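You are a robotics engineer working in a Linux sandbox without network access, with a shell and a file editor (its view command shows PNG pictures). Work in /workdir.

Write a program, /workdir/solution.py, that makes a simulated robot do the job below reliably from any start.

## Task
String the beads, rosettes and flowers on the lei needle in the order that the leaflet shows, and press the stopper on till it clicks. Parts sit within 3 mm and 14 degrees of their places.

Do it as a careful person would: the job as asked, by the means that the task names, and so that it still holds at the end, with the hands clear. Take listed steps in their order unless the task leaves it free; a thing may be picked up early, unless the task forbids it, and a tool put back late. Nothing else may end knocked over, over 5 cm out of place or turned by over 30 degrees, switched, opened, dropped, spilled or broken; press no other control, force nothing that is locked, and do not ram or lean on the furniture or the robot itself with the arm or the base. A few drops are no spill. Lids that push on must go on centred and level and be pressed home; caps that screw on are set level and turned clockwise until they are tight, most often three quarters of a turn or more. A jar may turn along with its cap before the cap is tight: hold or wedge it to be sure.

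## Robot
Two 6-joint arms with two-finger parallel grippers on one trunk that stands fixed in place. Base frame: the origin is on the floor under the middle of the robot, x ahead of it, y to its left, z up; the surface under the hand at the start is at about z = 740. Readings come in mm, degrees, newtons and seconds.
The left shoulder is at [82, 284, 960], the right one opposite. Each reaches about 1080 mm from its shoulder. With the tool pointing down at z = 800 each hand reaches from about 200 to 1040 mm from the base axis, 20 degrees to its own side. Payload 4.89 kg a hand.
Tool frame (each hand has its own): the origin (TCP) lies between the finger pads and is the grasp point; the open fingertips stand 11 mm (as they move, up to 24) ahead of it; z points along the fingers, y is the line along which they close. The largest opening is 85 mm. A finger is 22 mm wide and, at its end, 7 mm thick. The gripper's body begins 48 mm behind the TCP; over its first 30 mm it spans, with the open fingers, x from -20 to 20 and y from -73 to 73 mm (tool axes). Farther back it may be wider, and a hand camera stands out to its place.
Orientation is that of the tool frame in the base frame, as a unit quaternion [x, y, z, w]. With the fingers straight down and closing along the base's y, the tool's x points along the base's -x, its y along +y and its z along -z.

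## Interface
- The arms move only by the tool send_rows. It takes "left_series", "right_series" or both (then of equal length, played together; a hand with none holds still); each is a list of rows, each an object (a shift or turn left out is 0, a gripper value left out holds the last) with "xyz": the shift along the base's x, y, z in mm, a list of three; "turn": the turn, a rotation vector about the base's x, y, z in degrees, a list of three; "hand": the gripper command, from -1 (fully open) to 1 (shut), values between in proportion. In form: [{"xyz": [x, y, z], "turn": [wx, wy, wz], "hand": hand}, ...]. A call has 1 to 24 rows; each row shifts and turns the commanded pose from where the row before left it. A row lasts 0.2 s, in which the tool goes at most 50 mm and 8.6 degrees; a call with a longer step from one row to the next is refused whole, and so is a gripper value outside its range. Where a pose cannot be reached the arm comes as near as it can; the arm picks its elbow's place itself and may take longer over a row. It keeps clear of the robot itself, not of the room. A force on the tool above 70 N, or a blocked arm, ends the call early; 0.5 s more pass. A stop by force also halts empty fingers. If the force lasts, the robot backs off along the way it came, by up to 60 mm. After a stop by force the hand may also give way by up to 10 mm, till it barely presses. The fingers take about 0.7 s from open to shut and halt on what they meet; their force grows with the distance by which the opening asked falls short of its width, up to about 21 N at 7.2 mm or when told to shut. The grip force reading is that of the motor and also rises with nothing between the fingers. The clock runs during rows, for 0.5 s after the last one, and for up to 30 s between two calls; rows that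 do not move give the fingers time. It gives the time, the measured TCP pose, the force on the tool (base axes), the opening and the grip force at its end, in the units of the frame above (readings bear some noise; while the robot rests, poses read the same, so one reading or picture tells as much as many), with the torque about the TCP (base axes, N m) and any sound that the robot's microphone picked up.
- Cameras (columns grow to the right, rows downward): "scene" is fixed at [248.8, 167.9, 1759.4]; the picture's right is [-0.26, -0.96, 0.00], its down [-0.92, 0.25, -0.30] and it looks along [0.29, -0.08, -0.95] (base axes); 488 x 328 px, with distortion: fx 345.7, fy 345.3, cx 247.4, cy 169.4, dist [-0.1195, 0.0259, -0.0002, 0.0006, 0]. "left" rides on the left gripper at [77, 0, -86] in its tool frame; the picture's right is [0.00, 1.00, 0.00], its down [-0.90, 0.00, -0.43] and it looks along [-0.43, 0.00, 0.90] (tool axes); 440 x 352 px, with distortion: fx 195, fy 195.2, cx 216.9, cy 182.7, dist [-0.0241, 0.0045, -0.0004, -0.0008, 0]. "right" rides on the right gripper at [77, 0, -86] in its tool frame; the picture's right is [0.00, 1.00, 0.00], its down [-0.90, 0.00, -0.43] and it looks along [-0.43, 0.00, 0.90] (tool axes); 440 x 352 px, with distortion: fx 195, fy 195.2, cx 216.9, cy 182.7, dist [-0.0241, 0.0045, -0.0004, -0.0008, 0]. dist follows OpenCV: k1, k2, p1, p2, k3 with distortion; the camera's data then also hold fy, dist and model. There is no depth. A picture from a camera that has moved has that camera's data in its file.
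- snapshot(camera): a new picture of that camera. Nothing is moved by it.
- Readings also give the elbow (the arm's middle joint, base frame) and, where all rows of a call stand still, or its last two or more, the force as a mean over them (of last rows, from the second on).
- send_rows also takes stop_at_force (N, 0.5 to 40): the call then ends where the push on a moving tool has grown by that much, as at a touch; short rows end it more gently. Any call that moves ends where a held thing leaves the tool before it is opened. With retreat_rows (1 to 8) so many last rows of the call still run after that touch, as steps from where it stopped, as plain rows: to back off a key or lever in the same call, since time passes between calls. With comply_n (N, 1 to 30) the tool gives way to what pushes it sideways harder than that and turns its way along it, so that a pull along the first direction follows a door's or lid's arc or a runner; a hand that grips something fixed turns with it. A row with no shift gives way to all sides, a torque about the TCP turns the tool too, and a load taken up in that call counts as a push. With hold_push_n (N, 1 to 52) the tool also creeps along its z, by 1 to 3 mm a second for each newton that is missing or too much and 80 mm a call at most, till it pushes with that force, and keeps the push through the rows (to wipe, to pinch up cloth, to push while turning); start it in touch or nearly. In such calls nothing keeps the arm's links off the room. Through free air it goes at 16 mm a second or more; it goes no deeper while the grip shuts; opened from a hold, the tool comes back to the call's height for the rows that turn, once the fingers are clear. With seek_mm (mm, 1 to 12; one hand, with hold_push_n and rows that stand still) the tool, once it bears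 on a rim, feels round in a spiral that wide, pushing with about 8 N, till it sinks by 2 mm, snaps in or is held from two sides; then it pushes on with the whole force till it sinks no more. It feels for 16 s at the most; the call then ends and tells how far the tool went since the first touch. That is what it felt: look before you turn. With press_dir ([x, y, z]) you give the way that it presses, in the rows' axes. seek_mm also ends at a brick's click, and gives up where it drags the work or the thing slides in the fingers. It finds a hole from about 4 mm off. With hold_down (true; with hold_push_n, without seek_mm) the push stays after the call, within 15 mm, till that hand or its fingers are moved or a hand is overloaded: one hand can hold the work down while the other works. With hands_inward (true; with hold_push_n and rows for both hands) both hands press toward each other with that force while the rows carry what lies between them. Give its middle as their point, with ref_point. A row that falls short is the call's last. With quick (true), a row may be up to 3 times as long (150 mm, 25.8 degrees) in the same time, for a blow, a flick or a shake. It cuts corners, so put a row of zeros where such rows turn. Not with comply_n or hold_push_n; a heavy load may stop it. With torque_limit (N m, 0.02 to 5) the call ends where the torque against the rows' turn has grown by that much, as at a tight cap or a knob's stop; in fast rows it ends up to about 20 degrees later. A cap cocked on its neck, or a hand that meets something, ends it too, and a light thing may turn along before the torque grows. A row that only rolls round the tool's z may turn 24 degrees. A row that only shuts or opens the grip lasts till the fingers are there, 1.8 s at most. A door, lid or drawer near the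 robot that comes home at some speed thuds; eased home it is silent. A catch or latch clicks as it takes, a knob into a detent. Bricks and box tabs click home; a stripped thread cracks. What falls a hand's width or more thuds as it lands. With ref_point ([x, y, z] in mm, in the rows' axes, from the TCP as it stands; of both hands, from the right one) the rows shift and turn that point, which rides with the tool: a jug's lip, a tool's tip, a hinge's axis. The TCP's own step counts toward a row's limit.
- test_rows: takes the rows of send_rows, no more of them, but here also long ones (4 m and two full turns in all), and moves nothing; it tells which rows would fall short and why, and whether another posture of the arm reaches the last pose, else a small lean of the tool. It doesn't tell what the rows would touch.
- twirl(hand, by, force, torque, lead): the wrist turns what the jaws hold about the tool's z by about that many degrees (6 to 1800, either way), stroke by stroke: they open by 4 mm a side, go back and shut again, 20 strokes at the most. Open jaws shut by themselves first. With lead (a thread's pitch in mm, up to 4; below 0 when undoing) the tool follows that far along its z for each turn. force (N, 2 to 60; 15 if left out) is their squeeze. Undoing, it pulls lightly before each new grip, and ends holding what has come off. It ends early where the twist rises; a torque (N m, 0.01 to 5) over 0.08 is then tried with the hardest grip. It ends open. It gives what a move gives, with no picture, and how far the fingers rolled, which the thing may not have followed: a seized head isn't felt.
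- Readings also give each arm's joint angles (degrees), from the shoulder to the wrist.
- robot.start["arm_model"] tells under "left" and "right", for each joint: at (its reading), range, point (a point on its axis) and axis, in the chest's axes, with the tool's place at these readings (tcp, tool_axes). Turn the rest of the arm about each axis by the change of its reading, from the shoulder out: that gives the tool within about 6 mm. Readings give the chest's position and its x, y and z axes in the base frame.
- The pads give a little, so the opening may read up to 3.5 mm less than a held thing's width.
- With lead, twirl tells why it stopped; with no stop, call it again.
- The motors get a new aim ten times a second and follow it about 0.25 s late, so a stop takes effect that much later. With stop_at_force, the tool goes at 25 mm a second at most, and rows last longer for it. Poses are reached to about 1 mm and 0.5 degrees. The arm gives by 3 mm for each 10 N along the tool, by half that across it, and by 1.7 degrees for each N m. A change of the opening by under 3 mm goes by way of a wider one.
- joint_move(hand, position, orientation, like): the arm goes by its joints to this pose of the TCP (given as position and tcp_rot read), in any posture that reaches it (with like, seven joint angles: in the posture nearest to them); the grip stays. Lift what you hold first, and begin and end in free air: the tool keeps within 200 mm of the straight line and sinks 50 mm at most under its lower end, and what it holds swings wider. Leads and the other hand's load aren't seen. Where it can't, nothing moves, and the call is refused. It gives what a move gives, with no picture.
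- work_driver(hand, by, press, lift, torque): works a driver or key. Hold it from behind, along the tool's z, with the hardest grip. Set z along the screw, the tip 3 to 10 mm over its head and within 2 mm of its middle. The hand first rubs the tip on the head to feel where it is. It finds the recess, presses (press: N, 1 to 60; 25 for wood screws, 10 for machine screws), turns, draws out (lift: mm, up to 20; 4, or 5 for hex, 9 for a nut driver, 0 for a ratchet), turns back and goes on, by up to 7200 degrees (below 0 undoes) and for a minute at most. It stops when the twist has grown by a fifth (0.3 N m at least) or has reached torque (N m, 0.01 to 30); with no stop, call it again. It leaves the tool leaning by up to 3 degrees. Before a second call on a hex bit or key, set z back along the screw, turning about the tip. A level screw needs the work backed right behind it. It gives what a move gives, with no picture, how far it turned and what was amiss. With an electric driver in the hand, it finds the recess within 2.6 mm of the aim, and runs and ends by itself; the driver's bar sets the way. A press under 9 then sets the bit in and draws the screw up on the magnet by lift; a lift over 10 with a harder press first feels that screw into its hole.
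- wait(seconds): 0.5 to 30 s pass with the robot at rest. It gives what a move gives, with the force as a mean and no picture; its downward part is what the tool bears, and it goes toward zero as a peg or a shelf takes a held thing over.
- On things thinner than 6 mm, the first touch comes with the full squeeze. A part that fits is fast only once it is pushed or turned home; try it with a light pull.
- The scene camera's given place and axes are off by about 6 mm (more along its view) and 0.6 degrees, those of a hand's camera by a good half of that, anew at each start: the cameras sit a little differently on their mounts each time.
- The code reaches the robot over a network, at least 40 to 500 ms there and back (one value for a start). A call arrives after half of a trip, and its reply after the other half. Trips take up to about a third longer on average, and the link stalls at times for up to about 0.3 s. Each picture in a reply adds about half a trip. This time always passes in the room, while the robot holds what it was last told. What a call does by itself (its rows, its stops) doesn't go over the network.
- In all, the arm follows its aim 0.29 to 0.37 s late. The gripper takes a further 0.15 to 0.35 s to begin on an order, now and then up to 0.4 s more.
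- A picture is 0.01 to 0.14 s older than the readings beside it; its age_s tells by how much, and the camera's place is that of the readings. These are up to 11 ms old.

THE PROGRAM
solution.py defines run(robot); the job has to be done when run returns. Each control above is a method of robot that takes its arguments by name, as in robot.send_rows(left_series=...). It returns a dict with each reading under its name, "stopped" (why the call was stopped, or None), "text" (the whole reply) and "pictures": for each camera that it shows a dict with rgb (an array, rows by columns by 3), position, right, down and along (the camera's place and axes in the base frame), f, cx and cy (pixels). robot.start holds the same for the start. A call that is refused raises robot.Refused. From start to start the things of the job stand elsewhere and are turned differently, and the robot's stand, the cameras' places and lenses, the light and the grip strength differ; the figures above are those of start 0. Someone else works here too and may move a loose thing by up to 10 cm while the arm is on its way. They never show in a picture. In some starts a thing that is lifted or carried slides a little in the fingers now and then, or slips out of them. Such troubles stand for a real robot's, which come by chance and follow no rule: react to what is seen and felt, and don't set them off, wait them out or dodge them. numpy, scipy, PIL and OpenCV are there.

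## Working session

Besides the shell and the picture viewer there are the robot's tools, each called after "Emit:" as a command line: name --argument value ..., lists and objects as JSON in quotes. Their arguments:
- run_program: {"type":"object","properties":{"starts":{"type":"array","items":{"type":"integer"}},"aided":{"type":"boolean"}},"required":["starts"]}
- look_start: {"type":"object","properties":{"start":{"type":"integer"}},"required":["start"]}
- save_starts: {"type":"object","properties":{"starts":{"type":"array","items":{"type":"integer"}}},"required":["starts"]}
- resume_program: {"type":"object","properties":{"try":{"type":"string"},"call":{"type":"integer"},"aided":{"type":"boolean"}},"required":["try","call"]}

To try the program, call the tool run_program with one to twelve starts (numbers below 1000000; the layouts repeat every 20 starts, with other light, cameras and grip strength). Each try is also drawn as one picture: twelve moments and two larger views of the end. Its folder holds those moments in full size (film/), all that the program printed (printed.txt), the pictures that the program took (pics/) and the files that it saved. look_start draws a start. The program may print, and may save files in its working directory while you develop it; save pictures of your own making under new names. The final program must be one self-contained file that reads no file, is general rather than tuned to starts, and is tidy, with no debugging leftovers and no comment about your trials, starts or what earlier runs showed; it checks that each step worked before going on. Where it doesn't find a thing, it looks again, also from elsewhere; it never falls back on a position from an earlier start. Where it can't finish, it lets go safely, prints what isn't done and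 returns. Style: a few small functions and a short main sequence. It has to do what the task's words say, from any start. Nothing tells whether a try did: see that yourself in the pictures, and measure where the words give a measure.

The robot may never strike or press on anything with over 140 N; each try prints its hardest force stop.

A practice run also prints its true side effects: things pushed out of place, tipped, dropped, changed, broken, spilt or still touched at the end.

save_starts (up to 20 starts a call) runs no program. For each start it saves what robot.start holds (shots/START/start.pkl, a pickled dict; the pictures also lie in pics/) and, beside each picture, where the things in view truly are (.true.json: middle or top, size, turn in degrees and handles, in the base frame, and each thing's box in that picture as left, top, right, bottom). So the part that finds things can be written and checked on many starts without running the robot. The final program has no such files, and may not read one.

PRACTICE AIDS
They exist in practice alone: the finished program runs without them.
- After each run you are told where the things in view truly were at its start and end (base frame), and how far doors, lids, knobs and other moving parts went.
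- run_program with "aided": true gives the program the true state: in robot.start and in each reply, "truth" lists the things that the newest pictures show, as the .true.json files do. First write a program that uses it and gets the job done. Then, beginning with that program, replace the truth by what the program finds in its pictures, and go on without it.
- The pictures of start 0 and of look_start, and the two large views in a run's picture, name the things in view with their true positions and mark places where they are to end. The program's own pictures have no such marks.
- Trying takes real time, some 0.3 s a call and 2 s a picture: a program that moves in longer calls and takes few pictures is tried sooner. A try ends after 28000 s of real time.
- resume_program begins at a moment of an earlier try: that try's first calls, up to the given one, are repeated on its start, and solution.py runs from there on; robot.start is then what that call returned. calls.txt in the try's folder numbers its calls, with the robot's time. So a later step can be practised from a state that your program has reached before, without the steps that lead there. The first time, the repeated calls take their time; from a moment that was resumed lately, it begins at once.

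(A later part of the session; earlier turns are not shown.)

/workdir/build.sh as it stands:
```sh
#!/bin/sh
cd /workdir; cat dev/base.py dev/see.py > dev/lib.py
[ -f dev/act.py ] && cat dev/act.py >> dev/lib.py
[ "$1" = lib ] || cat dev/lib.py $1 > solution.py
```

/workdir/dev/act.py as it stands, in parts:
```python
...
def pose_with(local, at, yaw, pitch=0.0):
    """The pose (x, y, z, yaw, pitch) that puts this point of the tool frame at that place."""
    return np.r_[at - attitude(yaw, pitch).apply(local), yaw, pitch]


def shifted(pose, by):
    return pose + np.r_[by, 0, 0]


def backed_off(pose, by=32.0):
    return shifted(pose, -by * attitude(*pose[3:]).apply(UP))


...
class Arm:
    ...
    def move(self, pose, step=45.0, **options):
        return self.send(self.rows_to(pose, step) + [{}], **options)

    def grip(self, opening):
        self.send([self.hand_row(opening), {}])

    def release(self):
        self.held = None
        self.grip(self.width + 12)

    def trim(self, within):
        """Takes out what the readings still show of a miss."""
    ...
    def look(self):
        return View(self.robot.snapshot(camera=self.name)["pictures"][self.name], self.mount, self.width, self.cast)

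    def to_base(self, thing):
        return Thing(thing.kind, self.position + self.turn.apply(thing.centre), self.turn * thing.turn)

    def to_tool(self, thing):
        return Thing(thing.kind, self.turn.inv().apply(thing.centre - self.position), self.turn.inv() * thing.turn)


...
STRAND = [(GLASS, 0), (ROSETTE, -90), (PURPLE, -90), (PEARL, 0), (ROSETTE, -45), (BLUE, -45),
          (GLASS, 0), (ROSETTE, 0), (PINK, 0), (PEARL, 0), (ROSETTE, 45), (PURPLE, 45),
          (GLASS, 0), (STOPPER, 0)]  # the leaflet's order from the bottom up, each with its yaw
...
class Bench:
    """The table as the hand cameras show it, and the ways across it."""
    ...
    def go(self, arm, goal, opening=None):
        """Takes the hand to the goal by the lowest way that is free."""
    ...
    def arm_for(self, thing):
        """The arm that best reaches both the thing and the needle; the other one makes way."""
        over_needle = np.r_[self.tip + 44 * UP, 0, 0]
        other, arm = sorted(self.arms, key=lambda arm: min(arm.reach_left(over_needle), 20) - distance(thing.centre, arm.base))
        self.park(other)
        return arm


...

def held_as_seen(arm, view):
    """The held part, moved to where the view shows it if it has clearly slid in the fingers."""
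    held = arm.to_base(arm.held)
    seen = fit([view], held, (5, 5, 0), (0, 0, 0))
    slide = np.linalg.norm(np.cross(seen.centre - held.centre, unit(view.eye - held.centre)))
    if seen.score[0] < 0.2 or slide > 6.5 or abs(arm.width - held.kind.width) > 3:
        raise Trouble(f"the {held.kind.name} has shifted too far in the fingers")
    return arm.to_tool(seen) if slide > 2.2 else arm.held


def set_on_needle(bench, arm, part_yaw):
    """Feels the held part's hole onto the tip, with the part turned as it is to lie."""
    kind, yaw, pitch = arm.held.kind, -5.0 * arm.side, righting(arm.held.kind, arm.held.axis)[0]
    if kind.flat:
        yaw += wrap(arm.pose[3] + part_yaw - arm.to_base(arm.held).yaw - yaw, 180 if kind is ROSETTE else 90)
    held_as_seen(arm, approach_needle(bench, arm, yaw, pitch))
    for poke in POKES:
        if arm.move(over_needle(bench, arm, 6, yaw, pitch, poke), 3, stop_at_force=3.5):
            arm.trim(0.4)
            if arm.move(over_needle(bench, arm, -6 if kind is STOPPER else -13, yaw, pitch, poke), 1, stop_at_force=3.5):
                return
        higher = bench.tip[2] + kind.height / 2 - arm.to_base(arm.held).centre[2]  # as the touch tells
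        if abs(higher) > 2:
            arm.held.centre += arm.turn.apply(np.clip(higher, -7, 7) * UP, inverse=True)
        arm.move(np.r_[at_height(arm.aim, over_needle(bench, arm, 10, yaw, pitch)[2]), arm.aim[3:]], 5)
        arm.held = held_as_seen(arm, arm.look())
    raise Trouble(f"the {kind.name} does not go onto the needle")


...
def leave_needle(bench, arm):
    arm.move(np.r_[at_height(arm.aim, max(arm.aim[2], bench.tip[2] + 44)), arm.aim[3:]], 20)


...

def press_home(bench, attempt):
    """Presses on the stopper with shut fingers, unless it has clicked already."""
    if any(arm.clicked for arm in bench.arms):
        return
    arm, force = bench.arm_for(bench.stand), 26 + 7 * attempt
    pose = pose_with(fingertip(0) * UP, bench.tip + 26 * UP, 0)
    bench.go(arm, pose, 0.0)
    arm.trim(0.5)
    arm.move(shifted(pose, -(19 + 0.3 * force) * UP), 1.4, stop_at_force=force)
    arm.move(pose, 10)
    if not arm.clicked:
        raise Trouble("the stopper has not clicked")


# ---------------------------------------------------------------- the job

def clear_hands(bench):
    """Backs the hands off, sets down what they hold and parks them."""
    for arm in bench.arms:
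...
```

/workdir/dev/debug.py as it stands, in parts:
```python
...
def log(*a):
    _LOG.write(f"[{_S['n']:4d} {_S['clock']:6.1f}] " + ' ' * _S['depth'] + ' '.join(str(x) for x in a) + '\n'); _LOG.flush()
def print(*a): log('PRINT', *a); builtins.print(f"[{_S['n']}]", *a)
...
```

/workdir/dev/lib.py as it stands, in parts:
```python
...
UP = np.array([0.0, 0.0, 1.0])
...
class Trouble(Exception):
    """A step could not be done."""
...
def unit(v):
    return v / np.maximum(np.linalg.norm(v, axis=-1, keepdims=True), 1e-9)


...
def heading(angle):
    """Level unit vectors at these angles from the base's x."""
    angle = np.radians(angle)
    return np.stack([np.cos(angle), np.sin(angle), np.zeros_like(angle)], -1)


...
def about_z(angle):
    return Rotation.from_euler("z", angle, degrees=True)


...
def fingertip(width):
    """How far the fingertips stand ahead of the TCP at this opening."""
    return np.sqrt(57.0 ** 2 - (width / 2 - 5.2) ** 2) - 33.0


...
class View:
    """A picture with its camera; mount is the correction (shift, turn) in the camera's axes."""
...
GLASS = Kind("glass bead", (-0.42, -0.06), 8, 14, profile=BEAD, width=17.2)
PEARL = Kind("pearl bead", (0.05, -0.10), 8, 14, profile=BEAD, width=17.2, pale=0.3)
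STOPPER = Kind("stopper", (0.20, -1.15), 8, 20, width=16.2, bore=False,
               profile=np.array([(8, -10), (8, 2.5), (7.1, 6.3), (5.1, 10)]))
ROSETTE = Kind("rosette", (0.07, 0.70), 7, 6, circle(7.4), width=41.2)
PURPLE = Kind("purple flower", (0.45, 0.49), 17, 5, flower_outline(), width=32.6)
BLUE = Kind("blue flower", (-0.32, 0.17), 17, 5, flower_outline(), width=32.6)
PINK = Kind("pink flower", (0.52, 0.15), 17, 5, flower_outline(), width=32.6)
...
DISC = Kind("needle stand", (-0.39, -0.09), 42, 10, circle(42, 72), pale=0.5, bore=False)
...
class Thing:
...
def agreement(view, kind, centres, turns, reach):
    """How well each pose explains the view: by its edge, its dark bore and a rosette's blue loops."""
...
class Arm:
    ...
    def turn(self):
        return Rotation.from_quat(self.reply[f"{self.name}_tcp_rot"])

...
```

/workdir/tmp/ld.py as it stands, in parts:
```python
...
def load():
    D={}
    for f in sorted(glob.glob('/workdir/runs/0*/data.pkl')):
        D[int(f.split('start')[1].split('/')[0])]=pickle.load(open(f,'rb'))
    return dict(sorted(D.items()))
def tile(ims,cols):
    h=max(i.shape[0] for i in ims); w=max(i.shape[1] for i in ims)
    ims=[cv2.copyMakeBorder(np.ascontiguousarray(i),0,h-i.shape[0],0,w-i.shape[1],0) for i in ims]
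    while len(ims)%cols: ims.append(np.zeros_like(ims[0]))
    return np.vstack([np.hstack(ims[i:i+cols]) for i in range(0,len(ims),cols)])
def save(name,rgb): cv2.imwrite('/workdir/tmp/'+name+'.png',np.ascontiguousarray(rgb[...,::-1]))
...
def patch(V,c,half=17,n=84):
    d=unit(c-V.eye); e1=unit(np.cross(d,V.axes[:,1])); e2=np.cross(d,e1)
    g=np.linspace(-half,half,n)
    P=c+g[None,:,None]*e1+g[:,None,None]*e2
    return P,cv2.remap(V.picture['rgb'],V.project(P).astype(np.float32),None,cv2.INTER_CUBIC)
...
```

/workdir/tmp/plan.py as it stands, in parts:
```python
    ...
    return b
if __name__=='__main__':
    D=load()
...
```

```bash
cd /workdir; grep -v "   >" runs/015_start31/log.txt | sed -n '60,100p' | cut -c1-220; echo; tail -45 runs/015_start22/log.txt | cut -c1-200; tail -qn1 runs/015_*/log.txt
```

```text
[ 152  279.4] fetch  purple flower
[ 153  283.1]  inspect  right <purple flower [ 669.88 -260.74  760.1 ] ax[0. 0. 1.] yaw0 s0.14>
[ 159  291.7]  =inspect pics[55, 56, 57] <purple flower [ 669.9  -259.88  762.33] ax[0. 0. 1.] yaw-146 s[0.81 0.73 0.66]> TRUE err[-0.1   1.12  1.33] yaw-56.0 tilt0 gain 0.001
[ 159  291.7]  pick  right <purple flower [ 669.9  -259.88  762.33] ax[0. 0. 1.] yaw-146 s[0.81 0.73 0.66]>
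[ 159  291.7]   =choose_grip [[ 662.79 -258.46  777.88  -11.26   25.  ],32.6]
[ 163  297.8]   fit pics[58] <purple flower [ 669.73 -259.63  762.33] ax[0. 0. 1.] yaw-146 s[0.59]> d [-0.17  0.25  0.  ] TRUE err[-0.27  1.37  1.33] yaw-56.0 tilt0
[ 167  305.3]  =held <purple flower [-0.74  0.   16.86] ax[-0.42 -0.   -0.91] yaw-48 s0.0>
[ 167  305.3] thread  right -90
[ 167  305.3]  set_on_needle  right -90
[ 167  305.3]   approach_needle  right 45.186451331038725 25
[ 171  312.0]    fit pics[59, 60] <needle stand [710.26  10.32 751.1 ] ax[0. 0. 1.] yaw0 s[0.69 0.71]> d [ 0.39 -1.93  0.  ] TRUE err[  0.26   1.32 -68.9 ] yaw-90.0 tilt0
[ 173  315.6]    fit pics[61] <needle stand [711.57  11.02 751.1 ] ax[0. 0. 1.] yaw0 s[0.61]> d [1.3 0.7 0. ] TRUE err[  1.57   2.02 -68.9 ] yaw-90.0 tilt0
[ 173  315.6]   =approach_needle 
[ 173  315.6]   held_as_seen right 
[ 173  315.6]    fit pics[61] <purple flower [709.14   9.92 913.75] ax[ 0. -0.  1.] yaw-90 s[0.59]> d [0.25 0.45 0.  ] TRUE err[0.14 0.92 0.75] yaw1.0 tilt1
[ 173  315.6]   =held_as_seen <purple flower [-0.74  0.   16.86] ax[-0.42 -0.   -0.91] yaw-48 s0.0>
[ 182  337.2]  lies_on_top  right purple flower
[ 184  338.8]  =lies_on_top True
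[ 184  338.8] fetch  pearl bead
[ 185  342.2]  inspect  left <pearl bead [819.88  13.26 752.1 ] ax[0. 0. 1.] yaw0 s0.49>
[ 191  350.9]  =inspect pics[63, 64, 65] <pearl bead [819.75  10.98 749.34] ax[0. 0. 1.] yaw0 s[1.3  1.26 1.24]> TRUE err[ 0.75 -1.02 -0.66] yaw126.0 tilt0 gain 0.015
[ 191  350.9]  pick  left <pearl bead [819.75  10.98 749.34] ax[0. 0. 1.] yaw0 s[1.3  1.26 1.24]>
[ 191  350.9]   =choose_grip [[819.75  10.98 768.74 -22.5    0.  ],17.2]
[ 194  358.3]   fit pics[66] <pearl bead [819.94  10.94 749.34] ax[0. 0. 1.] yaw0 s[1.24]> d [ 0.19 -0.04  0.  ] TRUE err[ 0.94 -1.06 -0.66] yaw126.0 tilt0
[ 198  365.9]  =held <pearl bead [-0.19  0.   19.26] ax[-0.  0. -1.] yaw158 s0.0>
[ 198  365.9] thread  left 0
[ 198  365.9]  set_on_needle  left 0
[ 198  365.9]   approach_needle  left -5.0 0
[ 202  371.1]    fit pics[67, 68] <needle stand [711.02   9.47 751.1 ] ax[0. 0. 1.] yaw0 s[0.71 0.72]> d [1.14 2.22 0.  ] TRUE err[  1.02  -0.53 -68.9 ] yaw-90.0 tilt0
[ 204  373.4]    fit pics[69] <needle stand [711.11   9.   751.1 ] ax[0. 0. 1.] yaw0 s[0.71]> d [ 0.09 -0.47  0.  ] TRUE err[  1.11  -1.   -68.9 ] yaw-90.0 tilt0
[ 204  373.4]   =approach_needle 
[ 204  373.4]   held_as_seen left 
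[ 204  373.4]    fit pics[69] <pearl bead [710.5   17.03 919.34] ax[-0.  0.  1.] yaw17 s[0.6]> d [-2.26  6.95  0.  ] TRUE err[-1.5   7.03 -0.66] yaw147.0 tilt1
[ 204  373.4] PRINT Trying again: the pearl bead has shifted too far in the fingers.
[ 204  373.4] clear_hands 
[ 205  375.2]  set_down  left
[ 227  405.6] fit pics[70, 72, 74, 76, 78, 71, 73, 75, 77, 79] <needle stand [709.97   9.99 751.1 ] ax[0. 0. 1.] yaw0 s[0.47 0.45 0.24 0.3  0.29 0.24 0.26 0.09 0.12 0.12]> d [ 0.09 -2.26  0.  ] TRUE err[ -0.03  -0.01 -68
[ 227  405.6] fit pics[70, 72, 74, 76, 78, 71, 73, 75, 77, 79] <leaflet [984.73 -45.39 874.1 ] ax[-0.86  0.09  0.5 ] yaw-6 s[0.16 0.14 0.1  0.06 0.09 0.14 0.15 0.13 0.01 0.08]> d [ 52.85 -52.64   0.  ] 
[ 227  405.6] fit pics[70, 72, 74, 76, 78, 71, 73, 75, 77, 79] <mat [719.6   10.23 743.1 ] ax[0. 0. 1.] yaw0 s[0.53 0.65 0.48 0.45 0.48 0.51 0.65 0.49 0.44 0.4 ]> d [39.72  2.97  0.  ] 
[ 227  405.6] fit pics[70, 72, 74, 76, 78, 71, 73, 75, 77, 79] <board [721.01 211.74 750.1 ] ax[0. 0. 1.] yaw-0 s[ 0.46  0.72  0.72  0.67  0.62  0.29  0.51 -0.22  0.05  0.4 ]> d [41.14  1.48  0.  ] TRUE err[ 0.01 -1.26 -
[ 227  405.6] fit pics[70, 72, 74, 76, 78, 71, 73, 75, 77, 79] <board [ 721.28 -192.79  750.1 ] ax[0. 0. 1.] yaw-0 s[ 0.28  0.54 -0.15  0.04  0.41  0.46  0.7   0.69  0.57  0.59]> d [41.4   2.96  0.  ] TRUE err[ 1.28  0.2

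[ 584 1073.2]  set_on_needle  right 0
[ 584 1073.2]   approach_needle  right 5.0 0
[ 585 1075.5]       > r 7  [788.5 -31.4 947.9] F [-0.1  0.2  0.4] w 15.5 44.5 
[ 587 1077.9]       > r 5  [780.2  57.6 947.4] F [ 0.  -0.2  0.1] w 15.5 44.7 
[ 588 1077.9]    fit pics[187, 188] <needle stand [759.81   9.66 750.85] ax[0. 0. 1.] yaw0 s[0.46 0.49]> d [-2.69  2.16  0.  ] TRUE err[ -0.19  -0.34 -69.15] yaw-90.0 tilt0
[ 589 1080.4]       > r 3  [759.6   9.7 941.3] F [0.8 0.  0.8] w 15.5 44.8 
[ 590 1080.4]    fit pics[189] <needle stand [760.01   9.31 750.85] ax[0. 0. 1.] yaw0 s[0.5]> d [ 0.2  -0.34  0.  ] TRUE err[  0.01  -0.69 -69.15] yaw-90.0 tilt0
[ 590 1080.4]   =approach_needle 
[ 590 1080.4]   held_as_seen right 
[ 590 1080.4]    fit pics[189] <stopper [758.98   8.57 921.82] ax[0. 0. 1.] yaw-17 s[0.59]> d [ 0.12 -0.99  0.  ] TRUE err[-0.02 -1.43 -0.18] yaw87.0 tilt9
[ 590 1080.4]   =held_as_seen <stopper [ 0.68  0.   19.49] ax[ 0. -0. -1.] yaw-158 s0.0>
[ 591 1083.0]      > r 5 {'stop_at_force': 3.5} [760.    9.9 931.9] F [-0.3  0.5 -0.7] w 15.5 44.7 
[ 592 1084.3]      > r 2  [760.8  10.  931.8] F [-0.3  0.7  0.6] w 15.5 44.6 
[ 593 1085.7]      > r 2  [761.1   9.8 930.9] F [-0.4  0.5 -0.3] w 15.5 45.3 
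[ 594 1087.1]      > r 2  [760.2   9.9 931. ] F [ 0.2 -0.7 -0.1] w 15.5 44.9 
[ 595 1090.7]      > r 13 {'stop_at_force': 3.5} [760.5  10.1 919.2] F [ 1.  -0.1  0.2] w 15.5 44.6 
[ 596 1095.3]     > r 18 {'stop_at_force': 20} [760.3  10.  913.7] F [1.6 0.5 9.8] w 15.5 44.6 
[ 597 1097.9]     > r 2  [760.3  10.1 914.1] F [ 0.3 -0.3 -0.7] w 27.8 0.1 
[ 598 1099.4]     > r 3  [759.5   8.9 939.7] F [ 1.4 -0.1 -1.2] w 27.8 0.1 
[ 598 1099.4]  lies_on_top  right stopper
[ 599 1100.8]      > r 2  [759.5   9.  939.6] F [ 0.  -1.2  0. ] w 27.8 0.0 
[ 600 1100.8]  =lies_on_top True
[ 600 1100.8] press_home  0
[ 601 1104.4]     > r 11  [ 656.5 -399.8  969.3] F [-0.3 -1.1  0.3] w 27.8 0.1 
[ 602 1107.4]     > l 10  [760.6   9.8 944.2] F [ 0.3 -0.5 -0.4] w 0.0 31.8 
[ 603 1108.8]     > l 2  [759.8   9.7 946. ] F [ 0.4 -0.1 -0.3] w 0.0 31.1 
[ 604 1113.9]     > l 21 {'stop_at_force': 26} [759.8   9.7 928.8] F [-0.7  1.2 16.3] w 0.0 35.0 
[ 605 1115.7]     > l 4  [759.8   9.6 946.9] F [ 0.3 -0.2 -0.5] w 0.0 32.3 
[ 605 1115.7] PRINT Trying again: the stopper has not clicked.
[ 605 1115.7] press_home  1
[ 606 1117.1]     > l 2  [759.8   9.6 946.9] F [-0.4 -0.9 -0.7] w 0.0 31.7 
[ 607 1118.5]     > l 2  [759.5   9.6 945.9] F [-0.4 -0.6  0.4] w 0.0 31.5 
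[ 608 1123.8]     > l 22 {'stop_at_force': 33} [759.9   9.5 928.6] F [-1.2  2.1 22.9] w 0.0 35.2 
[ 609 1125.6]     > l 4  [758.9   9.8 944.4] F [-0.4  0.2 -0.1] w 0.0 31.9 
[ 609 1125.6] PRINT Trying again: the stopper has not clicked.
[ 609 1125.6] press_home  2
[ 610 1127.0]     > l 2  [758.9   9.8 944.4] F [-0.1  0.1  0. ] w 0.0 32.0 
[ 611 1128.3]     > l 2  [760.    9.5 945.7] F [0.3 0.4 0.2] w 0.0 32.2 
[ 612 1134.1]     > l 24 {'stop_at_force': 40} [761.1   9.  928.6] F [-2.5  2.2 22.7] w 0.0 34.7 
[ 613 1136.1]     > l 5  [760.5  10.  947.1] F [ 1.1 -0.3  0.5] w 0.0 32.2 
[ 613 1136.1] PRINT Not done: the stopper has not clicked; 14 of 14 parts are on the needle.
[ 613 1136.1] clear_hands 
[ 614 1137.5]     > l 2  [760.4   9.7 947. ] F [-0.1  0.3  0.5] w 0.0 31.9 
[ 615 1140.5]     > l 10  [657.5 400.  970.9] F [0.9 0.1 0.2] w 0.0 32.0 
[ 615 1140.5] cpu 102.361163918 rss 306
[ 615 1140.5] cpu 102.361163918 rss 306
[ 562 1055.5] cpu 76.901461163 rss 301
[ 538  958.4] cpu 156.779938095 rss 318
```

```bash
cd /workdir && ls runs/015_start22 | head -20; tail -22 runs/015_start22/calls.txt | cut -c1-250; python - <<'E'
import pickle
P=pickle.load(open('runs/015_start22/pics.pkl','rb'))['pics']
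for i in (186,187,189,190):
    print(i,[t for t in P[i]['truth'] if 'stopper' in t['name']])
E
for r in runs/01[2345]_*; do echo $r $(grep -A0 "stop_at_force': 20" $r/log.txt | cut -c15-150) $(grep "<stopper.*TRUE" $r/log.txt | tail -1 | grep -o "TRUE.*"); done
```

```text
calls.txt
film
film.png
log.txt
pics
pics.pkl
printed.txt
solution.py
594 1087.1 s send_rows
595 1090.7 s send_rows
596 1095.3 s send_rows
597 1097.9 s send_rows
598 1099.4 s send_rows
599 1100.8 s send_rows
600 1101.1 s snapshot
601 1104.4 s send_rows
602 1107.4 s send_rows
603 1108.8 s send_rows
604 1113.9 s send_rows
605 1115.7 s send_rows
606 1117.1 s send_rows
607 1118.5 s send_rows
608 1123.8 s send_rows
609 1125.6 s send_rows
610 1127.0 s send_rows
611 1128.3 s send_rows
612 1134.1 s send_rows
613 1136.1 s send_rows
614 1137.5 s send_rows
615 1140.5 s send_rows
186 [{'name': 'needle stopper', 'centre': [852.0, -109.0, 761.0], 'size': [16.0, 16.0, 20.0], 'yaw': 104.0, 'tilt': 9, 'foot_top_z': [750.0, 772.0]}]
187 [{'name': 'needle stopper', 'centre': [788.0, -32.0, 929.0], 'size': [16.0, 16.0, 20.0], 'yaw': 87.0, 'tilt': 9, 'foot_top_z': [918.0, 940.0]}]
189 [{'name': 'needle stopper', 'centre': [759.0, 10.0, 922.0], 'size': [16.0, 16.0, 20.0], 'yaw': 87.0, 'tilt': 9, 'foot_top_z': [911.0, 934.0]}]
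190 [{'name': 'needle stopper', 'centre': [760.0, 10.0, 895.0], 'size': [16.0, 16.0, 20.0], 'yaw': 87.0, 'tilt': 9, 'foot_top_z': [884.0, 906.0]}]
runs/012_start21
runs/013_start22
runs/013_start34 > r 16 {'stop_at_force': 20} [611. -40. 914.3] F [-2.8 -0.5 11.4] w 15.5 22.0 heard: snap TRUE err[-1.3 -0.44 0.22] yaw-110.0 tilt0
runs/013_start36
runs/014_start22 > r 16 {'stop_at_force': 20} [760. 9.2 913.5] F [-1.7 -1. 8. ] w 15.0 44.5 heard: snap TRUE err[-0.42 -0.73 0.14] yaw106.0 tilt0
runs/014_start23
runs/014_start27 > l 16 {'stop_at_force': 20} [759.4 58.4 914.5] F [-2.5 0.6 7.9] w 15.6 33.3 heard: snap TRUE err[-2.68 0.15 -0.5 ] yaw-155.0 tilt1
runs/014_start28 > l 16 {'stop_at_force': 20} [661. 108.7 912.7] F [-2.4 1.8 7.9] w 16.1 35.5 heard: snap TRUE err[ 0.1 1.21 -1.09] yaw94.0 tilt0
runs/014_start31
runs/014_start32 > r 16 {'stop_at_force': 20} [662. -38.9 915.1] F [-4.6 0.4 12.8] w 15.4 22.4 heard: snap TRUE err[-2.35 -0.38 1.03] yaw78.0 tilt1
runs/014_start36 > r 16 {'stop_at_force': 20} [706.6 59.4 914.6] F [2.3 0.4 7.6] w 15.6 19.3 heard: snap TRUE err[-0.25 0.8 -0.77] yaw103.0 tilt2
runs/014_start39 > r 16 {'stop_at_force': 20} [761.4 11. 915. ] F [-2.4 -2.3 9.8] w 15.8 23.8 heard: snap TRUE err[-1.61 -0.75 0.91] yaw-19.0 tilt0
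runs/015_start22 > r 18 {'stop_at_force': 20} [760.3 10. 913.7] F [1.6 0.5 9.8] w 15.5 44.6 TRUE err[-0.02 -1.43 -0.18] yaw87.0 tilt9
runs/015_start23 > l 18 {'stop_at_force': 20} [559.2 114.1 914.3] F [ 1.8 -0.8 8.9] w 15.9 21.6 heard: snap TRUE err[-0.73 1.21 -1.07] yaw-10.0 tilt0
runs/015_start31
```

```bash
cd /workdir/tmp && grep -A1 "held_as_seen \(left\|right\)" ../runs/015_*/log.txt | grep fit | sed 's/.*start\(..\).*fit pics/\1 /; s/ax\[.*\] yaw\(.*\) s\[/ s[/' | cut -c1-150
```

```text
22 [54] <glass bead [758.56  10.47 919.2 ]  s[0.91]> d [-0.12  0.45  0.  ] TRUE err[-1.44  0.47 -0.8 ] yaw-69.0 tilt0
22 [62] <rosette [757.92   9.75 915.13]  s[0.62]> d [-0.5   0.51  0.  ] TRUE err[-0.08  1.75  0.13] yaw-88.0 tilt1
22 [70] <purple flower [759.43   9.01 915.61]  s[0.57]> d [ 0.34 -1.15  0.  ] TRUE err[ 0.43 -0.99  0.61] yaw-1.0 tilt2
22 [78] <pearl bead [759.95  11.95 918.56]  s[0.56]> d [1.44 1.14 0.  ] TRUE err[ 0.95  0.95 -2.44] yaw-27.0 tilt2
22 [86] <rosette [757.67  12.31 916.62]  s[0.7]> d [0.09 0.68 0.  ] TRUE err[-0.33  1.31  0.62] yaw-43.0 tilt2
22 [94] <blue flower [758.84   8.15 914.37]  s[0.53]> d [ 0.2  -0.67  0.  ] TRUE err[-0.16 -0.85  0.37] yaw-45.0 tilt2
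22 [102] <glass bead [758.47   9.65 918.47]  s[0.93]> d [0.2  0.04 0.  ] TRUE err[-0.53  0.65 -1.53] yaw-28.0 tilt1
22 [110] <rosette [758.22  11.01 915.66]  s[0.94]> d [-0.88  0.31  0.  ] TRUE err[-0.78  0.01  0.66] yaw0.0 tilt1
22 [118] <pink flower [760.75   9.6  914.05]  s[0.79]> d [ 0.3  -0.73  0.  ] TRUE err[ 0.75 -0.4   0.05] yaw90.0 tilt3
22 [126] <pearl bead [759.35  11.82 919.54]  s[0.6]> d [0.38 1.2  0.  ] TRUE err[-0.65  0.82 -0.46] yaw178.0 tilt0
22 [134] <rosette [758.67   9.67 915.21]  s[0.83]> d [-0.59  0.81  0.  ] TRUE err[-1.33 -0.33  1.21] yaw45.0 tilt2
22 [142] <purple flower [759.75   8.28 915.19]  s[0.78]> d [-0.76 -0.59  0.  ] TRUE err[-0.25 -0.72  0.19] yaw134.0 tilt4
22 [181] <glass bead [760.59  10.55 918.95]  s[0.86]> d [ 2.36 -0.05  0.  ] TRUE err[ 0.59  0.55 -4.05] yaw-118.0 tilt180
22 [189] <stopper [758.98   8.57 921.82]  s[0.59]> d [ 0.12 -0.99  0.  ] TRUE err[-0.02 -1.43 -0.18] yaw87.0 tilt9
23 [26] <glass bead [561.73 110.34 920.2 ]  s[0.91]> d [-0.47  0.96  0.  ] TRUE err[-0.27  0.34 -1.8 ] yaw102.0 tilt179
23 [34] <rosette [559.05 115.38 915.33]  s[0.62]> d [0.17 4.08 0.  ] TRUE err[0.05 3.38 1.33] yaw-90.0 tilt2
23 [42] <purple flower [555.73 111.51 916.04]  s[0.51]> d [-0.72  0.42  0.  ] TRUE err[-1.27 -0.49  1.04] yaw180.0 tilt1
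23 [50] <pearl bead [556.62 111.27 919.87]  s[0.65]> d [-1.63  1.19  0.  ] TRUE err[-2.38  1.27  0.87] yaw136.0 tilt1
23 [61] <rosette [555.67 114.36 916.34]  s[0.58]> d [-2.12  0.55  0.  ] TRUE err[-2.33  0.36  0.34] yaw-45.0 tilt2
23 [69] <blue flower [556.3  113.2  914.53]  s[0.43]> d [-0.53  0.57  0.  ] TRUE err[-1.7   0.2   0.53] yaw-44.0 tilt2
23 [77] <glass bead [558.24 116.78 918.99]  s[0.91]> d [0.06 0.75 0.  ] TRUE err[-0.76  0.78 -1.01] yaw52.0 tilt1
23 [85] <rosette [560.97 113.28 915.57]  s[0.76]> d [1.09 1.01 0.  ] TRUE err[-0.03  1.28  0.57] yaw0.0 tilt1
23 [93] <pink flower [557.32 114.44 914.43]  s[0.75]> d [-0.62  0.37  0.  ] TRUE err[-1.68 -0.56  0.43] yaw90.0 tilt0
23 [94] <pink flower [557.11 114.89 908.13]  s[0.76]> d [-0.5   1.03  0.  ] TRUE err[-0.89 -0.11  0.13] yaw90.0 tilt0
23 [95] <pink flower [558.12 115.49 908.74]  s[0.76]> d [-0.35  0.63  0.  ] TRUE err[-0.88  0.49  0.74] yaw90.0 tilt1
23 [96] <pink flower [558.98 115.52 908.73]  s[0.74]> d [-0.13  1.1   0.  ] TRUE err[-1.02  0.52 -0.27] yaw90.0 tilt1
23 [97] <pink flower [556.09 113.63 908.84]  s[0.75]> d [-0.42  0.95  0.  ] TRUE err[-0.91  0.63  0.84] yaw90.0 tilt1
23 [98] <pink flower [556.4  116.45 907.63]  s[0.74]> d [-0.54  0.72  0.  ] TRUE err[-1.6   0.45  0.63] yaw90.0 tilt1
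23 [113] <pearl bead [558.13 114.48 918.74]  s[0.52]> d [-1.34  0.41  0.  ] TRUE err[-1.87  0.48 -0.26] yaw-63.0 tilt180
23 [121] <rosette [558.75 115.01 915.29]  s[0.74]> d [-0.24  0.91  0.  ] TRUE err[-0.25  1.01  1.29] yaw43.0 tilt1
23 [129] <purple flower [559.2  115.88 912.24]  s[0.74]> d [-0.02  0.08  0.  ] TRUE err[-0.8  -0.12  0.24] yaw-45.0 tilt1
23 [137] <glass bead [559.5  115.34 918.71]  s[0.84]> d [1.04 0.75 0.  ] TRUE err[ 0.5   0.34 -2.29] yaw-97.0 tilt2
23 [162] <stopper [559.27 116.21 922.93]  s[0.55]> d [-0.99  1.07  0.  ] TRUE err[-0.73  1.21 -1.07] yaw-10.0 tilt0
31 [42] <glass bead [709.82   8.83 917.44]  s[0.83]> d [-0.08 -1.02  0.  ] TRUE err[-0.18 -1.17 -1.56] yaw17.0 tilt1
31 [53] <rosette [711.73   6.48 913.56]  s[0.51]> d [ 0.73 -3.01  0.  ] TRUE err[ 0.73 -1.52 -1.44] yaw-90.0 tilt3
31 [61] <purple flower [709.14   9.92 913.75]  s[0.59]> d [0.25 0.45 0.  ] TRUE err[0.14 0.92 0.75] yaw1.0 tilt1
31 [69] <pearl bead [710.5   17.03 919.34]  s[0.6]> d [-2.26  6.95  0.  ] TRUE err[-1.5   7.03 -0.66] yaw147.0 tilt1
31 [87] <pearl bead [708.13   2.04 920.69]  s[0.47]> d [-1.   -8.64  0.  ] TRUE err[-0.87 -8.96  0.69] yaw57.0 tilt0
31 [105] <pearl bead [708.86  16.19 920.08]  s[0.54]> d [-2.11  6.93  0.  ] TRUE err[-2.14  7.19  0.08] yaw152.0 tilt0
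31 [123] <pearl bead [705.13  18.68 920.6 ]  s[0.56]> d [-5.05  8.15  0.  ] TRUE err[-4.87  8.68  0.6 ] yaw59.0 tilt1
31 [141] <pearl bead [706.61  19.28 919.04]  s[0.5]> d [-4.1   8.41  0.  ] TRUE err[-4.39  8.28  0.04] yaw63.0 tilt1
31 [159] <pearl bead [706.37  18.9  918.61]  s[0.53]> d [-4.4   8.32  0.  ] TRUE err[-4.63  7.9   0.61] yaw67.0 tilt1
31 [177] <pearl bead [707.78  19.63 919.04]  s[0.53]> d [-3.25  8.48  0.  ] TRUE err[-3.22  8.63  0.04] yaw66.0 tilt0
31 [195] <pearl bead [707.49  18.95 920.12]  s[0.53]> d [-3.16  8.47  0.  ] TRUE err[-3.51  7.95  0.12] yaw58.0 tilt2
```

```bash
cd /workdir/tmp && cat > held.py <<'E'
from ld import *
import re,os
KINDS={k.name:k for k in (GLASS,PEARL,STOPPER,ROSETTE,PURPLE,BLUE,PINK)}
def arr(s): return np.array(s.split(),float)
def cases(runs):
    for run in runs:
        if not os.path.exists(run+'/pics.pkl'): continue
        D=pickle.load(open(run+'/pics.pkl','rb')); L=open(run+'/log.txt').read()
        for m in re.finditer(r"(?:held_as_seen|follow_held) +(left|right).*\n.*fit pics\[(\d+)\] <([a-z ]+) \[(.*?)\] ax\[(.*?)\] yaw(-?\d+) s\[(.*?)\]> d \[(.*?)\] TRUE err\[(.*?)\]",L):
            a,i,name,c,ax,yaw,s,d,e=m.groups(); k=KINDS[name]
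            v=View(D['pics'][int(i)],D['mount'][a],k.width,D['cast'][a])
            yield run[-11:],int(i),v,Thing(k,arr(c)-arr(d),about_z(float(yaw))),arr(c)-arr(e)
if __name__=='__main__':
    ims=[]
    for run,i,v,g,true in cases(sorted(glob.glob('../runs/015*'))):
        if g.kind is PEARL and len(ims)<8 and (i<90 or 'start31' not in run):
            P,im=patch(v,g.centre,22,220); ims.append(im)
    save('a',tile(ims,3))
E
python held.py; grep -m3 STOP ../runs/015_start23/log.txt | cut -c1-200
```

```text
[  89  174.1]     > l 19 {'stop_at_force': 6} [559.2 119.4 821.2] F [ 2.  -2.3 -0.1] w 41.7 22.0 STOP stopped in row 18 (left hand): the force on the tool changed
[ 313  609.6]      > r 20 {'stop_at_force': 3.5} [556.7 113.9 918.2] F [ 0.2 -0.5  0.9] w 32.4 21.7 STOP stopped in row 10 (right hand): the force on the tool change
[ 321  621.8]      > r 20 {'stop_at_force': 3.5} [558.1 114.5 917.9] F [0.  0.7 1.2] w 32.4 21.9 STOP stopped in row 8 (right hand): the force on the tool changed
```

View /workdir/tmp/a.png

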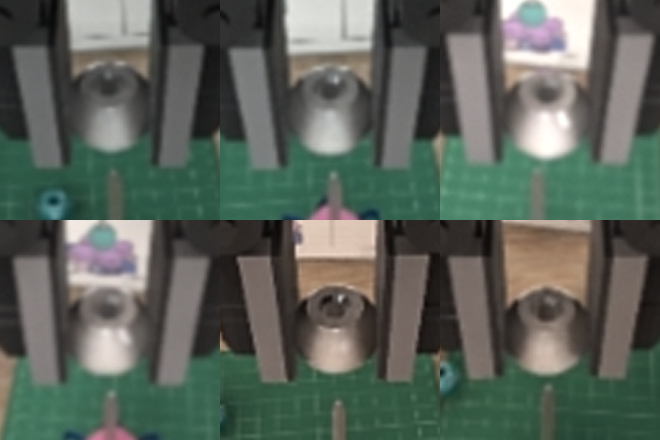

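```bash
cd /workdir/tmp && cat > held2.py <<'E'
from held import *
from collections import defaultdict
R=defaultdict(list)
for run,i,v,g,true in cases(sorted(glob.glob('../runs/01[345]*'))):
    y=v.axes[:,0]; fw=unit(np.cross(y,UP)); t=np.arange(-9,9.1,0.25)
    cs=g.centre+t[:,None]*fw
    s=agreement(v,g.kind,cs,np.tile(g.turn.as_matrix(),(len(t),1,1)),0.9)
    j=np.argmax(s); sight=unit(g.centre-v.eye)
    # true apparent shift
    n=unit(np.cross(sight,y)); tt=((true-g.centre)@n)/(fw@n)
    R[g.kind.name].append((t[j],tt,s[j]))
    if abs(t[j]-tt)>2 or abs(tt)>2.5 or s[j]<0.25: print(run,i,g.kind.name,f"found {t[j]:.1f} true {tt:.1f} s {s[j]:.2f} s0 {s[len(t)//2]:.2f}",true-g.centre)
for k,r in R.items():
    r=np.array(r); print(k,len(r),'err mean/sd',(r[:,0]-r[:,1]).mean().round(2),(r[:,0]-r[:,1]).std().round(2),'found sd',r[:,0].std().round(2),'min s',r[:,2].min().round(2))
E
python held2.py; grep -n "pink flower" -A0 ../runs/015_start23/log.txt | head -3 | cut -c1-200; sed -n '/ 30[0-9] /,/ 36[0-9] /p' ../runs/015_start23/log.txt | grep -v "held_as_seen" | head -70 | cut -c1-165
```

```text
014_start22 37 glass bead found 0.2 true 2.6 s 0.91 s0 0.90 [1.45 0.3  1.5 ]
014_start22 61 pearl bead found 1.5 true 2.9 s 0.50 s0 0.42 [2.01 0.18 1.25]
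014_start22 85 glass bead found 0.2 true 2.9 s 0.87 s0 0.85 [1.69 0.5  1.57]
014_start27 55 pearl bead found -1.5 true 1.1 s 0.45 s0 0.42 [ 0.6  -0.16  0.67]
014_start27 142 stopper found -1.5 true 1.7 s 0.57 s0 0.49 [1.31 0.06 0.5 ]
014_start32 50 pearl bead found -1.8 true 0.4 s 0.57 s0 0.40 [ 0.23 -0.3   0.22]
014_start32 116 pearl bead found 4.8 true 1.3 s 0.25 s0 0.18 [0.39 0.3  1.37]
014_start32 140 glass bead found -0.5 true 1.7 s 0.89 s0 0.87 [1.05 0.41 0.98]
014_start32 149 stopper found 0.0 true 2.1 s 0.55 s0 0.55 [ 2.67  0.39 -0.81]
014_start32 150 stopper found 0.2 true 2.3 s 0.51 s0 0.50 [ 2.93  0.27 -1.03]
014_start36 50 pearl bead found 1.5 true -0.9 s 0.53 s0 0.43 [-0.99  0.4   0.15]
015_start22 54 glass bead found -0.2 true 1.9 s 0.87 s0 0.86 [ 1.32 -0.02  0.8 ]
015_start22 181 glass bead found 2.5 true 4.8 s 0.88 s0 0.07 [ 1.77 -0.6   4.05]
015_start23 34 rosette found -4.0 true -3.1 s 0.64 s0 0.26 [ 0.12  0.7  -1.33]
015_start23 50 pearl bead found -2.0 true 0.1 s 0.61 s0 0.42 [ 0.75 -0.08 -0.87]
015_start23 61 rosette found -3.2 true -0.6 s 0.60 s0 0.40 [ 0.21  0.19 -0.34]
015_start23 113 pearl bead found -1.5 true 0.7 s 0.51 s0 0.43 [ 0.53 -0.07  0.26]
015_start31 53 rosette found 3.5 true 4.5 s 0.48 s0 0.23 [ 0.   -1.49  1.44]
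015_start31 61 purple flower found 0.5 true -1.7 s 0.63 s0 0.62 [ 0.11 -0.47 -0.75]
015_start31 87 pearl bead found 1.5 true -0.6 s 0.45 s0 0.31 [-0.13  0.32 -0.69]
glass bead 31 err mean/sd -0.77 1.1 found sd 0.73 min s 0.62
rosette 44 err mean/sd 0.23 0.95 found sd 1.35 min s 0.48
purple flower 24 err mean/sd 0.3 0.62 found sd 0.81 min s 0.49
pearl bead 29 err mean/sd 0.32 1.63 found sd 1.41 min s 0.25
blue flower 11 err mean/sd -0.06 0.61 found sd 0.44 min s 0.43
pink flower 15 err mean/sd 0.13 0.61 found sd 0.46 min s 0.63
stopper 40 err mean/sd -0.75 0.73 found sd 0.59 min s 0.45
9:[  30   33.7] =stock 739.8499999999999 <glass bead [421.5  348.5  751.85] ax[0. 0. 1.] yaw0 s0.21> <glass bead [449.5  170.5  751.85] ax[0. 0. 1.] yaw0 s0.12> <glass bead [481.5  114.5  751.85] ax[0
--
343:[ 286  561.2] fetch  pink flower
[ 300  588.0]      > r 4  [518.  -75.2 794.5] F [ 0.7 -0.5  0.2] w 32.4 21.7 
[ 301  589.8]      > r 4  [517.5 -75.1 821.2] F [-1.5  0.6  0.1] w 32.4 21.6 
[ 301  589.8]  =held <pink flower [-0.18  0.   18.97] ax[-0.    0.01 -1.  ] yaw45 s0.0>
[ 301  589.8] thread  right 0
[ 301  589.8]  set_on_needle  right 0
[ 301  589.8]   approach_needle  right 44.71010821567185 0
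[ 302  592.7]       > r 9  [608.3  99.  938.7] F [-0.5  0.2 -0.3] w 32.4 21.3 
[ 304  595.4]       > r 5  [545.5 162.4 938.9] F [ 0.4 -0.1  0. ] w 32.4 22.0 
[ 305  595.4]    fit pics[91, 92] <needle stand [557.89 113.61 750.85] ax[0. 0. 1.] yaw0 s[0.45 0.45]> d [0.39 1.11 0.  ] TRUE err[ -2.11   0.61 -69.15] yaw-89.0 til
[ 306  598.1]       > r 3  [557.8 113.9 933.4] F [0.2 0.1 0.5] w 32.4 21.7 
[ 307  598.1]    fit pics[93] <needle stand [558.79 113.04 750.85] ax[0. 0. 1.] yaw0 s[0.4]> d [ 0.9  -0.58  0.  ] TRUE err[ -1.21   0.04 -69.15] yaw-89.0 tilt0
[ 307  598.1]   =approach_needle 
[ 307  598.1]    fit pics[93] <pink flower [557.32 114.44 914.43] ax[-0.01  0.    1.  ] yaw180 s[0.75]> d [-0.62  0.37  0.  ] TRUE err[-1.68 -0.56  0.43] yaw90.0 til
[ 308  601.0]      > r 5 {'stop_at_force': 3.5} [557.8 112.3 922.9] F [-0.3 -0.7  0.6] w 32.4 21.4 
[ 309  602.4]      > r 2  [558.3 113.2 923.1] F [-0.1  0.5 -0.6] w 32.4 22.3 
[ 310  603.8]      > r 2  [557.5 114.  923.1] F [-0.6 -0.4 -0.4] w 32.4 22.1 
[ 311  605.3]      > r 2  [558.5 113.3 923.9] F [-0.2 -0.5 -0.8] w 32.4 21.9 
[ 312  606.8]      > r 2  [557.4 114.1 923.9] F [-0.3 -0.3 -0.4] w 32.4 21.8 
[ 313  609.6]      > r 20 {'stop_at_force': 3.5} [556.7 113.9 918.2] F [ 0.2 -0.5  0.9] w 32.4 21.7 STOP stopped in row 10 (right hand): the force on the tool change
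[ 314  611.2]      > r 3  [557.5 113.7 927.1] F [ 0.1  0.4 -0.4] w 32.4 22.0 
[ 315  611.2]    fit pics[94] <pink flower [557.11 114.89 908.13] ax[-0.  0.  1.] yaw180 s[0.76]> d [-0.5   1.03  0.  ] TRUE err[-0.89 -0.11  0.13] yaw90.0 tilt0
[ 316  613.6]      > r 3 {'stop_at_force': 3.5} [557.4 113.7 923.1] F [0.4 0.4 0. ] w 32.4 22.1 
[ 317  615.0]      > r 2  [558.4 113.4 923.1] F [ 0.  -0.1  0.5] w 32.4 21.7 
[ 318  616.4]      > r 2  [557.6 113.9 923.2] F [-0.3  0.4 -0.1] w 32.4 22.0 
[ 319  617.9]      > r 2  [558.  112.6 923.5] F [-0.8 -0.8  0.6] w 32.4 21.9 
[ 320  619.3]      > r 2  [557.5 113.7 923.3] F [-0.5  0.8  0.1] w 32.4 21.9 
[ 321  621.8]      > r 20 {'stop_at_force': 3.5} [558.1 114.5 917.9] F [0.  0.7 1.2] w 32.4 21.9 STOP stopped in row 8 (right hand): the force on the tool changed
[ 322  623.5]      > r 3  [558.4 114.6 927.7] F [-0.1  0.2  0.4] w 32.4 21.8 
[ 323  623.5]    fit pics[95] <pink flower [558.12 115.49 908.74] ax[-0. -0.  1.] yaw-180 s[0.76]> d [-0.35  0.63  0.  ] TRUE err[-0.88  0.49  0.74] yaw90.0 tilt1
[ 324  625.8]      > r 3 {'stop_at_force': 3.5} [559.  114.  923.9] F [-0.5  0.5  0.1] w 32.4 21.9 
[ 325  627.2]      > r 2  [559.2 114.4 922.9] F [-0.2  0.1 -0.1] w 32.4 22.1 
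[ 326  629.6]      > r 20 {'stop_at_force': 3.5} [558.3 114.8 918. ] F [0.6 0.1 0.3] w 32.4 21.8 STOP stopped in row 7 (right hand): the force on the tool changed
[ 327  631.3]      > r 3  [559.1 114.3 927.7] F [0.  0.2 0.4] w 32.4 22.2 
[ 328  631.3]    fit pics[96] <pink flower [558.98 115.52 908.73] ax[0. 0. 1.] yaw180 s[0.74]> d [-0.13  1.1   0.  ] TRUE err[-1.02  0.52 -0.27] yaw90.0 tilt1
[ 329  633.6]      > r 3 {'stop_at_force': 3.5} [557.5 112.2 924. ] F [ 0.  -0.8  0. ] w 32.4 22.1 
[ 330  635.1]      > r 2  [556.5 112.5 923.9] F [-0.9  0.5 -0.3] w 32.4 21.8 
[ 331  637.5]      > r 20 {'stop_at_force': 3.5} [556.2 112.6 918. ] F [0.2 0.1 0.5] w 32.4 21.7 STOP stopped in row 8 (right hand): the force on the tool changed
[ 332  639.2]      > r 3  [556.4 112.4 927.8] F [-1.5 -0.2  0.3] w 32.4 21.8 
[ 333  639.2]    fit pics[97] <pink flower [556.09 113.63 908.84] ax[-0. -0.  1.] yaw-180 s[0.75]> d [-0.42  0.95  0.  ] TRUE err[-0.91  0.63  0.84] yaw90.0 tilt1
[ 334  641.5]      > r 3 {'stop_at_force': 3.5} [557.6 114.3 923.9] F [ 0.3  0.  -1. ] w 32.4 22.0 
[ 335  643.0]      > r 2  [555.6 114.3 923.2] F [-0.5  0.4 -0.6] w 32.4 21.7 
[ 336  644.4]      > r 2  [557.1 114.5 923.2] F [0.4 0.1 0.9] w 32.4 21.7 
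[ 337  647.1]      > r 20 {'stop_at_force': 3.5} [557.5 115.3 918.1] F [-0.7 -0.6  0.2] w 32.4 21.6 STOP stopped in row 9 (right hand): the force on the tool changed
[ 338  648.7]      > r 3  [556.9 115.6 926.6] F [-0.1  1.1 -0.7] w 32.4 22.0 
[ 339  648.7]    fit pics[98] <pink flower [556.4  116.45 907.63] ax[0. 0. 1.] yaw-180 s[0.74]> d [-0.54  0.72  0.  ] TRUE err[-1.6   0.45  0.63] yaw90.0 tilt1
[ 340  651.0]      > r 3 {'stop_at_force': 3.5} [557.8 111.7 922.6] F [-0.3  0.1  0.5] w 32.4 21.8 
[ 341  652.5]      > r 2  [559.2 112.4 924. ] F [-0.2  0.8  0.1] w 32.4 21.7 
[ 342  657.5]      > r 20 {'stop_at_force': 3.5} [559.4 112.8 905. ] F [-0.9 -1.   1.3] w 32.4 22.1 
[ 343  660.6]     > r 10 {'stop_at_force': 6} [559.5 113.  863.7] F [ 0.1 -1.2  0.2] w 32.4 21.5 
[ 344  662.4]     > r 2  [559.5 113.  863.7] F [ 0.   0.5 -0.7] w 44.5 0.1 
[ 345  664.4]     > r 5  [559.2 112.9 940.1] F [-0.2 -0.2 -1.1] w 44.5 0.0 
[ 345  664.4]  lies_on_top  right pink flower
[ 346  665.9]      > r 2  [558.5 114.2 939.7] F [-0.1 -0.2 -0.6] w 44.5 0.1 
[ 347  665.9]  =lies_on_top True
[ 347  665.9] fetch  pearl bead
[ 347  665.9]  inspect  right <pearl bead [ 413.5  -151.5   751.85] ax[0. 0. 1.] yaw0 s0.13>
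[ 348  670.2]      > r 12  [486.  -77.6 794.2] F [-0.2  0.2 -0.3] w 85.2 0.0 
[ 350  672.8]      > r 5  [ 436.9 -222.8  795.4] F [-0.1 -0.7  0.5] w 85.2 0.0 
[ 352  675.4]      > r 5  [418.8 -78.8 801.7] F [-0.3 -0.1  0.2] w 85.2 0.1 
[ 354  680.7]      > r 13  [ 525.  -131.1  822.7] F [-1.   0.  -0.2] w 85.2 0.1 
[ 356  684.5]      > r 10  [ 470.7 -197.   802.5] F [-0.1  0.3  0.4] w 85.2 0.0 
[ 358  687.9]      > r 9  [ 402.3 -223.7  799.8] F [ 0.3  0.  -0.1] w 85.2 0.0 
[ 359  687.9]  =inspect pics[100, 101, 102, 103, 104, 105] <pearl bead [ 416.07 -150.78  749.03] ax[0.83 0.06 0.56] yaw-97 s[0.7  0.63 0.64 0.85 0.28 0.5 ]> TRUE err
[ 359  687.9]  pick  right <pearl bead [ 416.07 -150.78  749.03] ax[0.83 0.06 0.56] yaw-97 s[0.7  0.63 0.64 0.85 0.28 0.5 ]>
[ 359  687.9]   =choose_grip [[ 419.43 -150.78  768.13    0.    -10.  ],17.2]
[ 360  692.9]      > r 7  [ 424.6 -149.1  799.8] F [-0.5  0.   0.5] w 29.7 0.0 
```

```bash
cd /workdir && python - <<'E'
s=open('dev/act.py').read()
a=s.index("def held_as_seen"); b=s.index("def set_on_needle")
s=s[:a]+'''def held_as_seen(arm, view):
    """The held part, moved to where the view shows it if it has clearly slid along the finger pads."""
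    held = arm.to_base(arm.held)
    places = held.centre + np.arange(-12, 12.1, 0.25)[:, None] * heading(arm.pose[3])
    scores = agreement(view, held.kind, places, np.tile(held.turn.as_matrix(), (len(places), 1, 1)), 0.9)
    seen = Thing(held.kind, places[np.argmax(scores)], held.turn, scores.max())
    slide = (seen.score > 0.35) * np.linalg.norm(np.cross(seen.centre - held.centre, unit(view.eye - held.centre)))
    if (held.kind.flat and seen.score < 0.25) or slide > 6.5 or abs(arm.width - held.kind.width) > 3:
        raise Trouble(f"the {held.kind.name} has shifted too far in the fingers")
    return arm.to_tool(seen) if slide > 2.2 else arm.held


'''+s[b:]
a=s.index("def press_home"); b=s.index("# ---------------------------------------------------------------- the job")
s=s[:a]+'''def press_home(bench, attempt):
    """Unless the stopper has clicked, grips it from another side, which sets it straight, and presses again."""
    if any(arm.clicked for arm in bench.arms):
        return
    arm = bench.arm_for(bench.stand)
    pose = pose_with((fingertip(STOPPER.width) - 6) * UP, bench.tip, -90 * arm.side * (1 - attempt % 2))
    bench.go(arm, backed_off(pose, 22), STOPPER.width + 12)
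    arm.trim(0.5)
    if arm.move(pose, 3, stop_at_force=4):
        arm.grip(0.0)
        arm.move(shifted(pose, -(8 + 2 * attempt) * UP), 0.6, stop_at_force=22 + 4 * attempt)
        arm.release()
    leave_needle(bench, arm)
    if not arm.clicked:
        raise Trouble("the stopper has not clicked")


'''+s[b:]
open('dev/act.py','w').write(s)
E
cat > tmp/tail_press.py <<'E'

def _job(robot):
    D = pickle.load(open('/workdir/runs/015_start22/pics.pkl', 'rb'))
    bench = Bench(robot)
    for a in bench.arms: a.mount, a.cast, a.opening = D['mount'][a.name], D['cast'][a.name], a.width
    bench.table, bench.middle = 739.85, np.array([770., 10, 739.85])
    bench.stand = Thing(DISC, np.array([759.81, 9.66, 750.85])); bench.strung = [k for k, _ in STRAND]
    def tr():
        bench.arms[0].look(); bench.arms[1].look(); log([t for t in _S['truth'] if 'stopper' in t['name']])
    for attempt in range(3):
        try: press_home(bench, attempt)
        except Trouble as t: print(t)
        bench.arms[0].look(); log([t for t in _S['truth'] if 'stopper' in t['name'] or 'stand' in t['name']])
_run = _job
E
./build.sh "dev/debug.py tmp/tail_press.py"; python -c "import solution" && rm -f log.txt
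```

```text
(no output)
```

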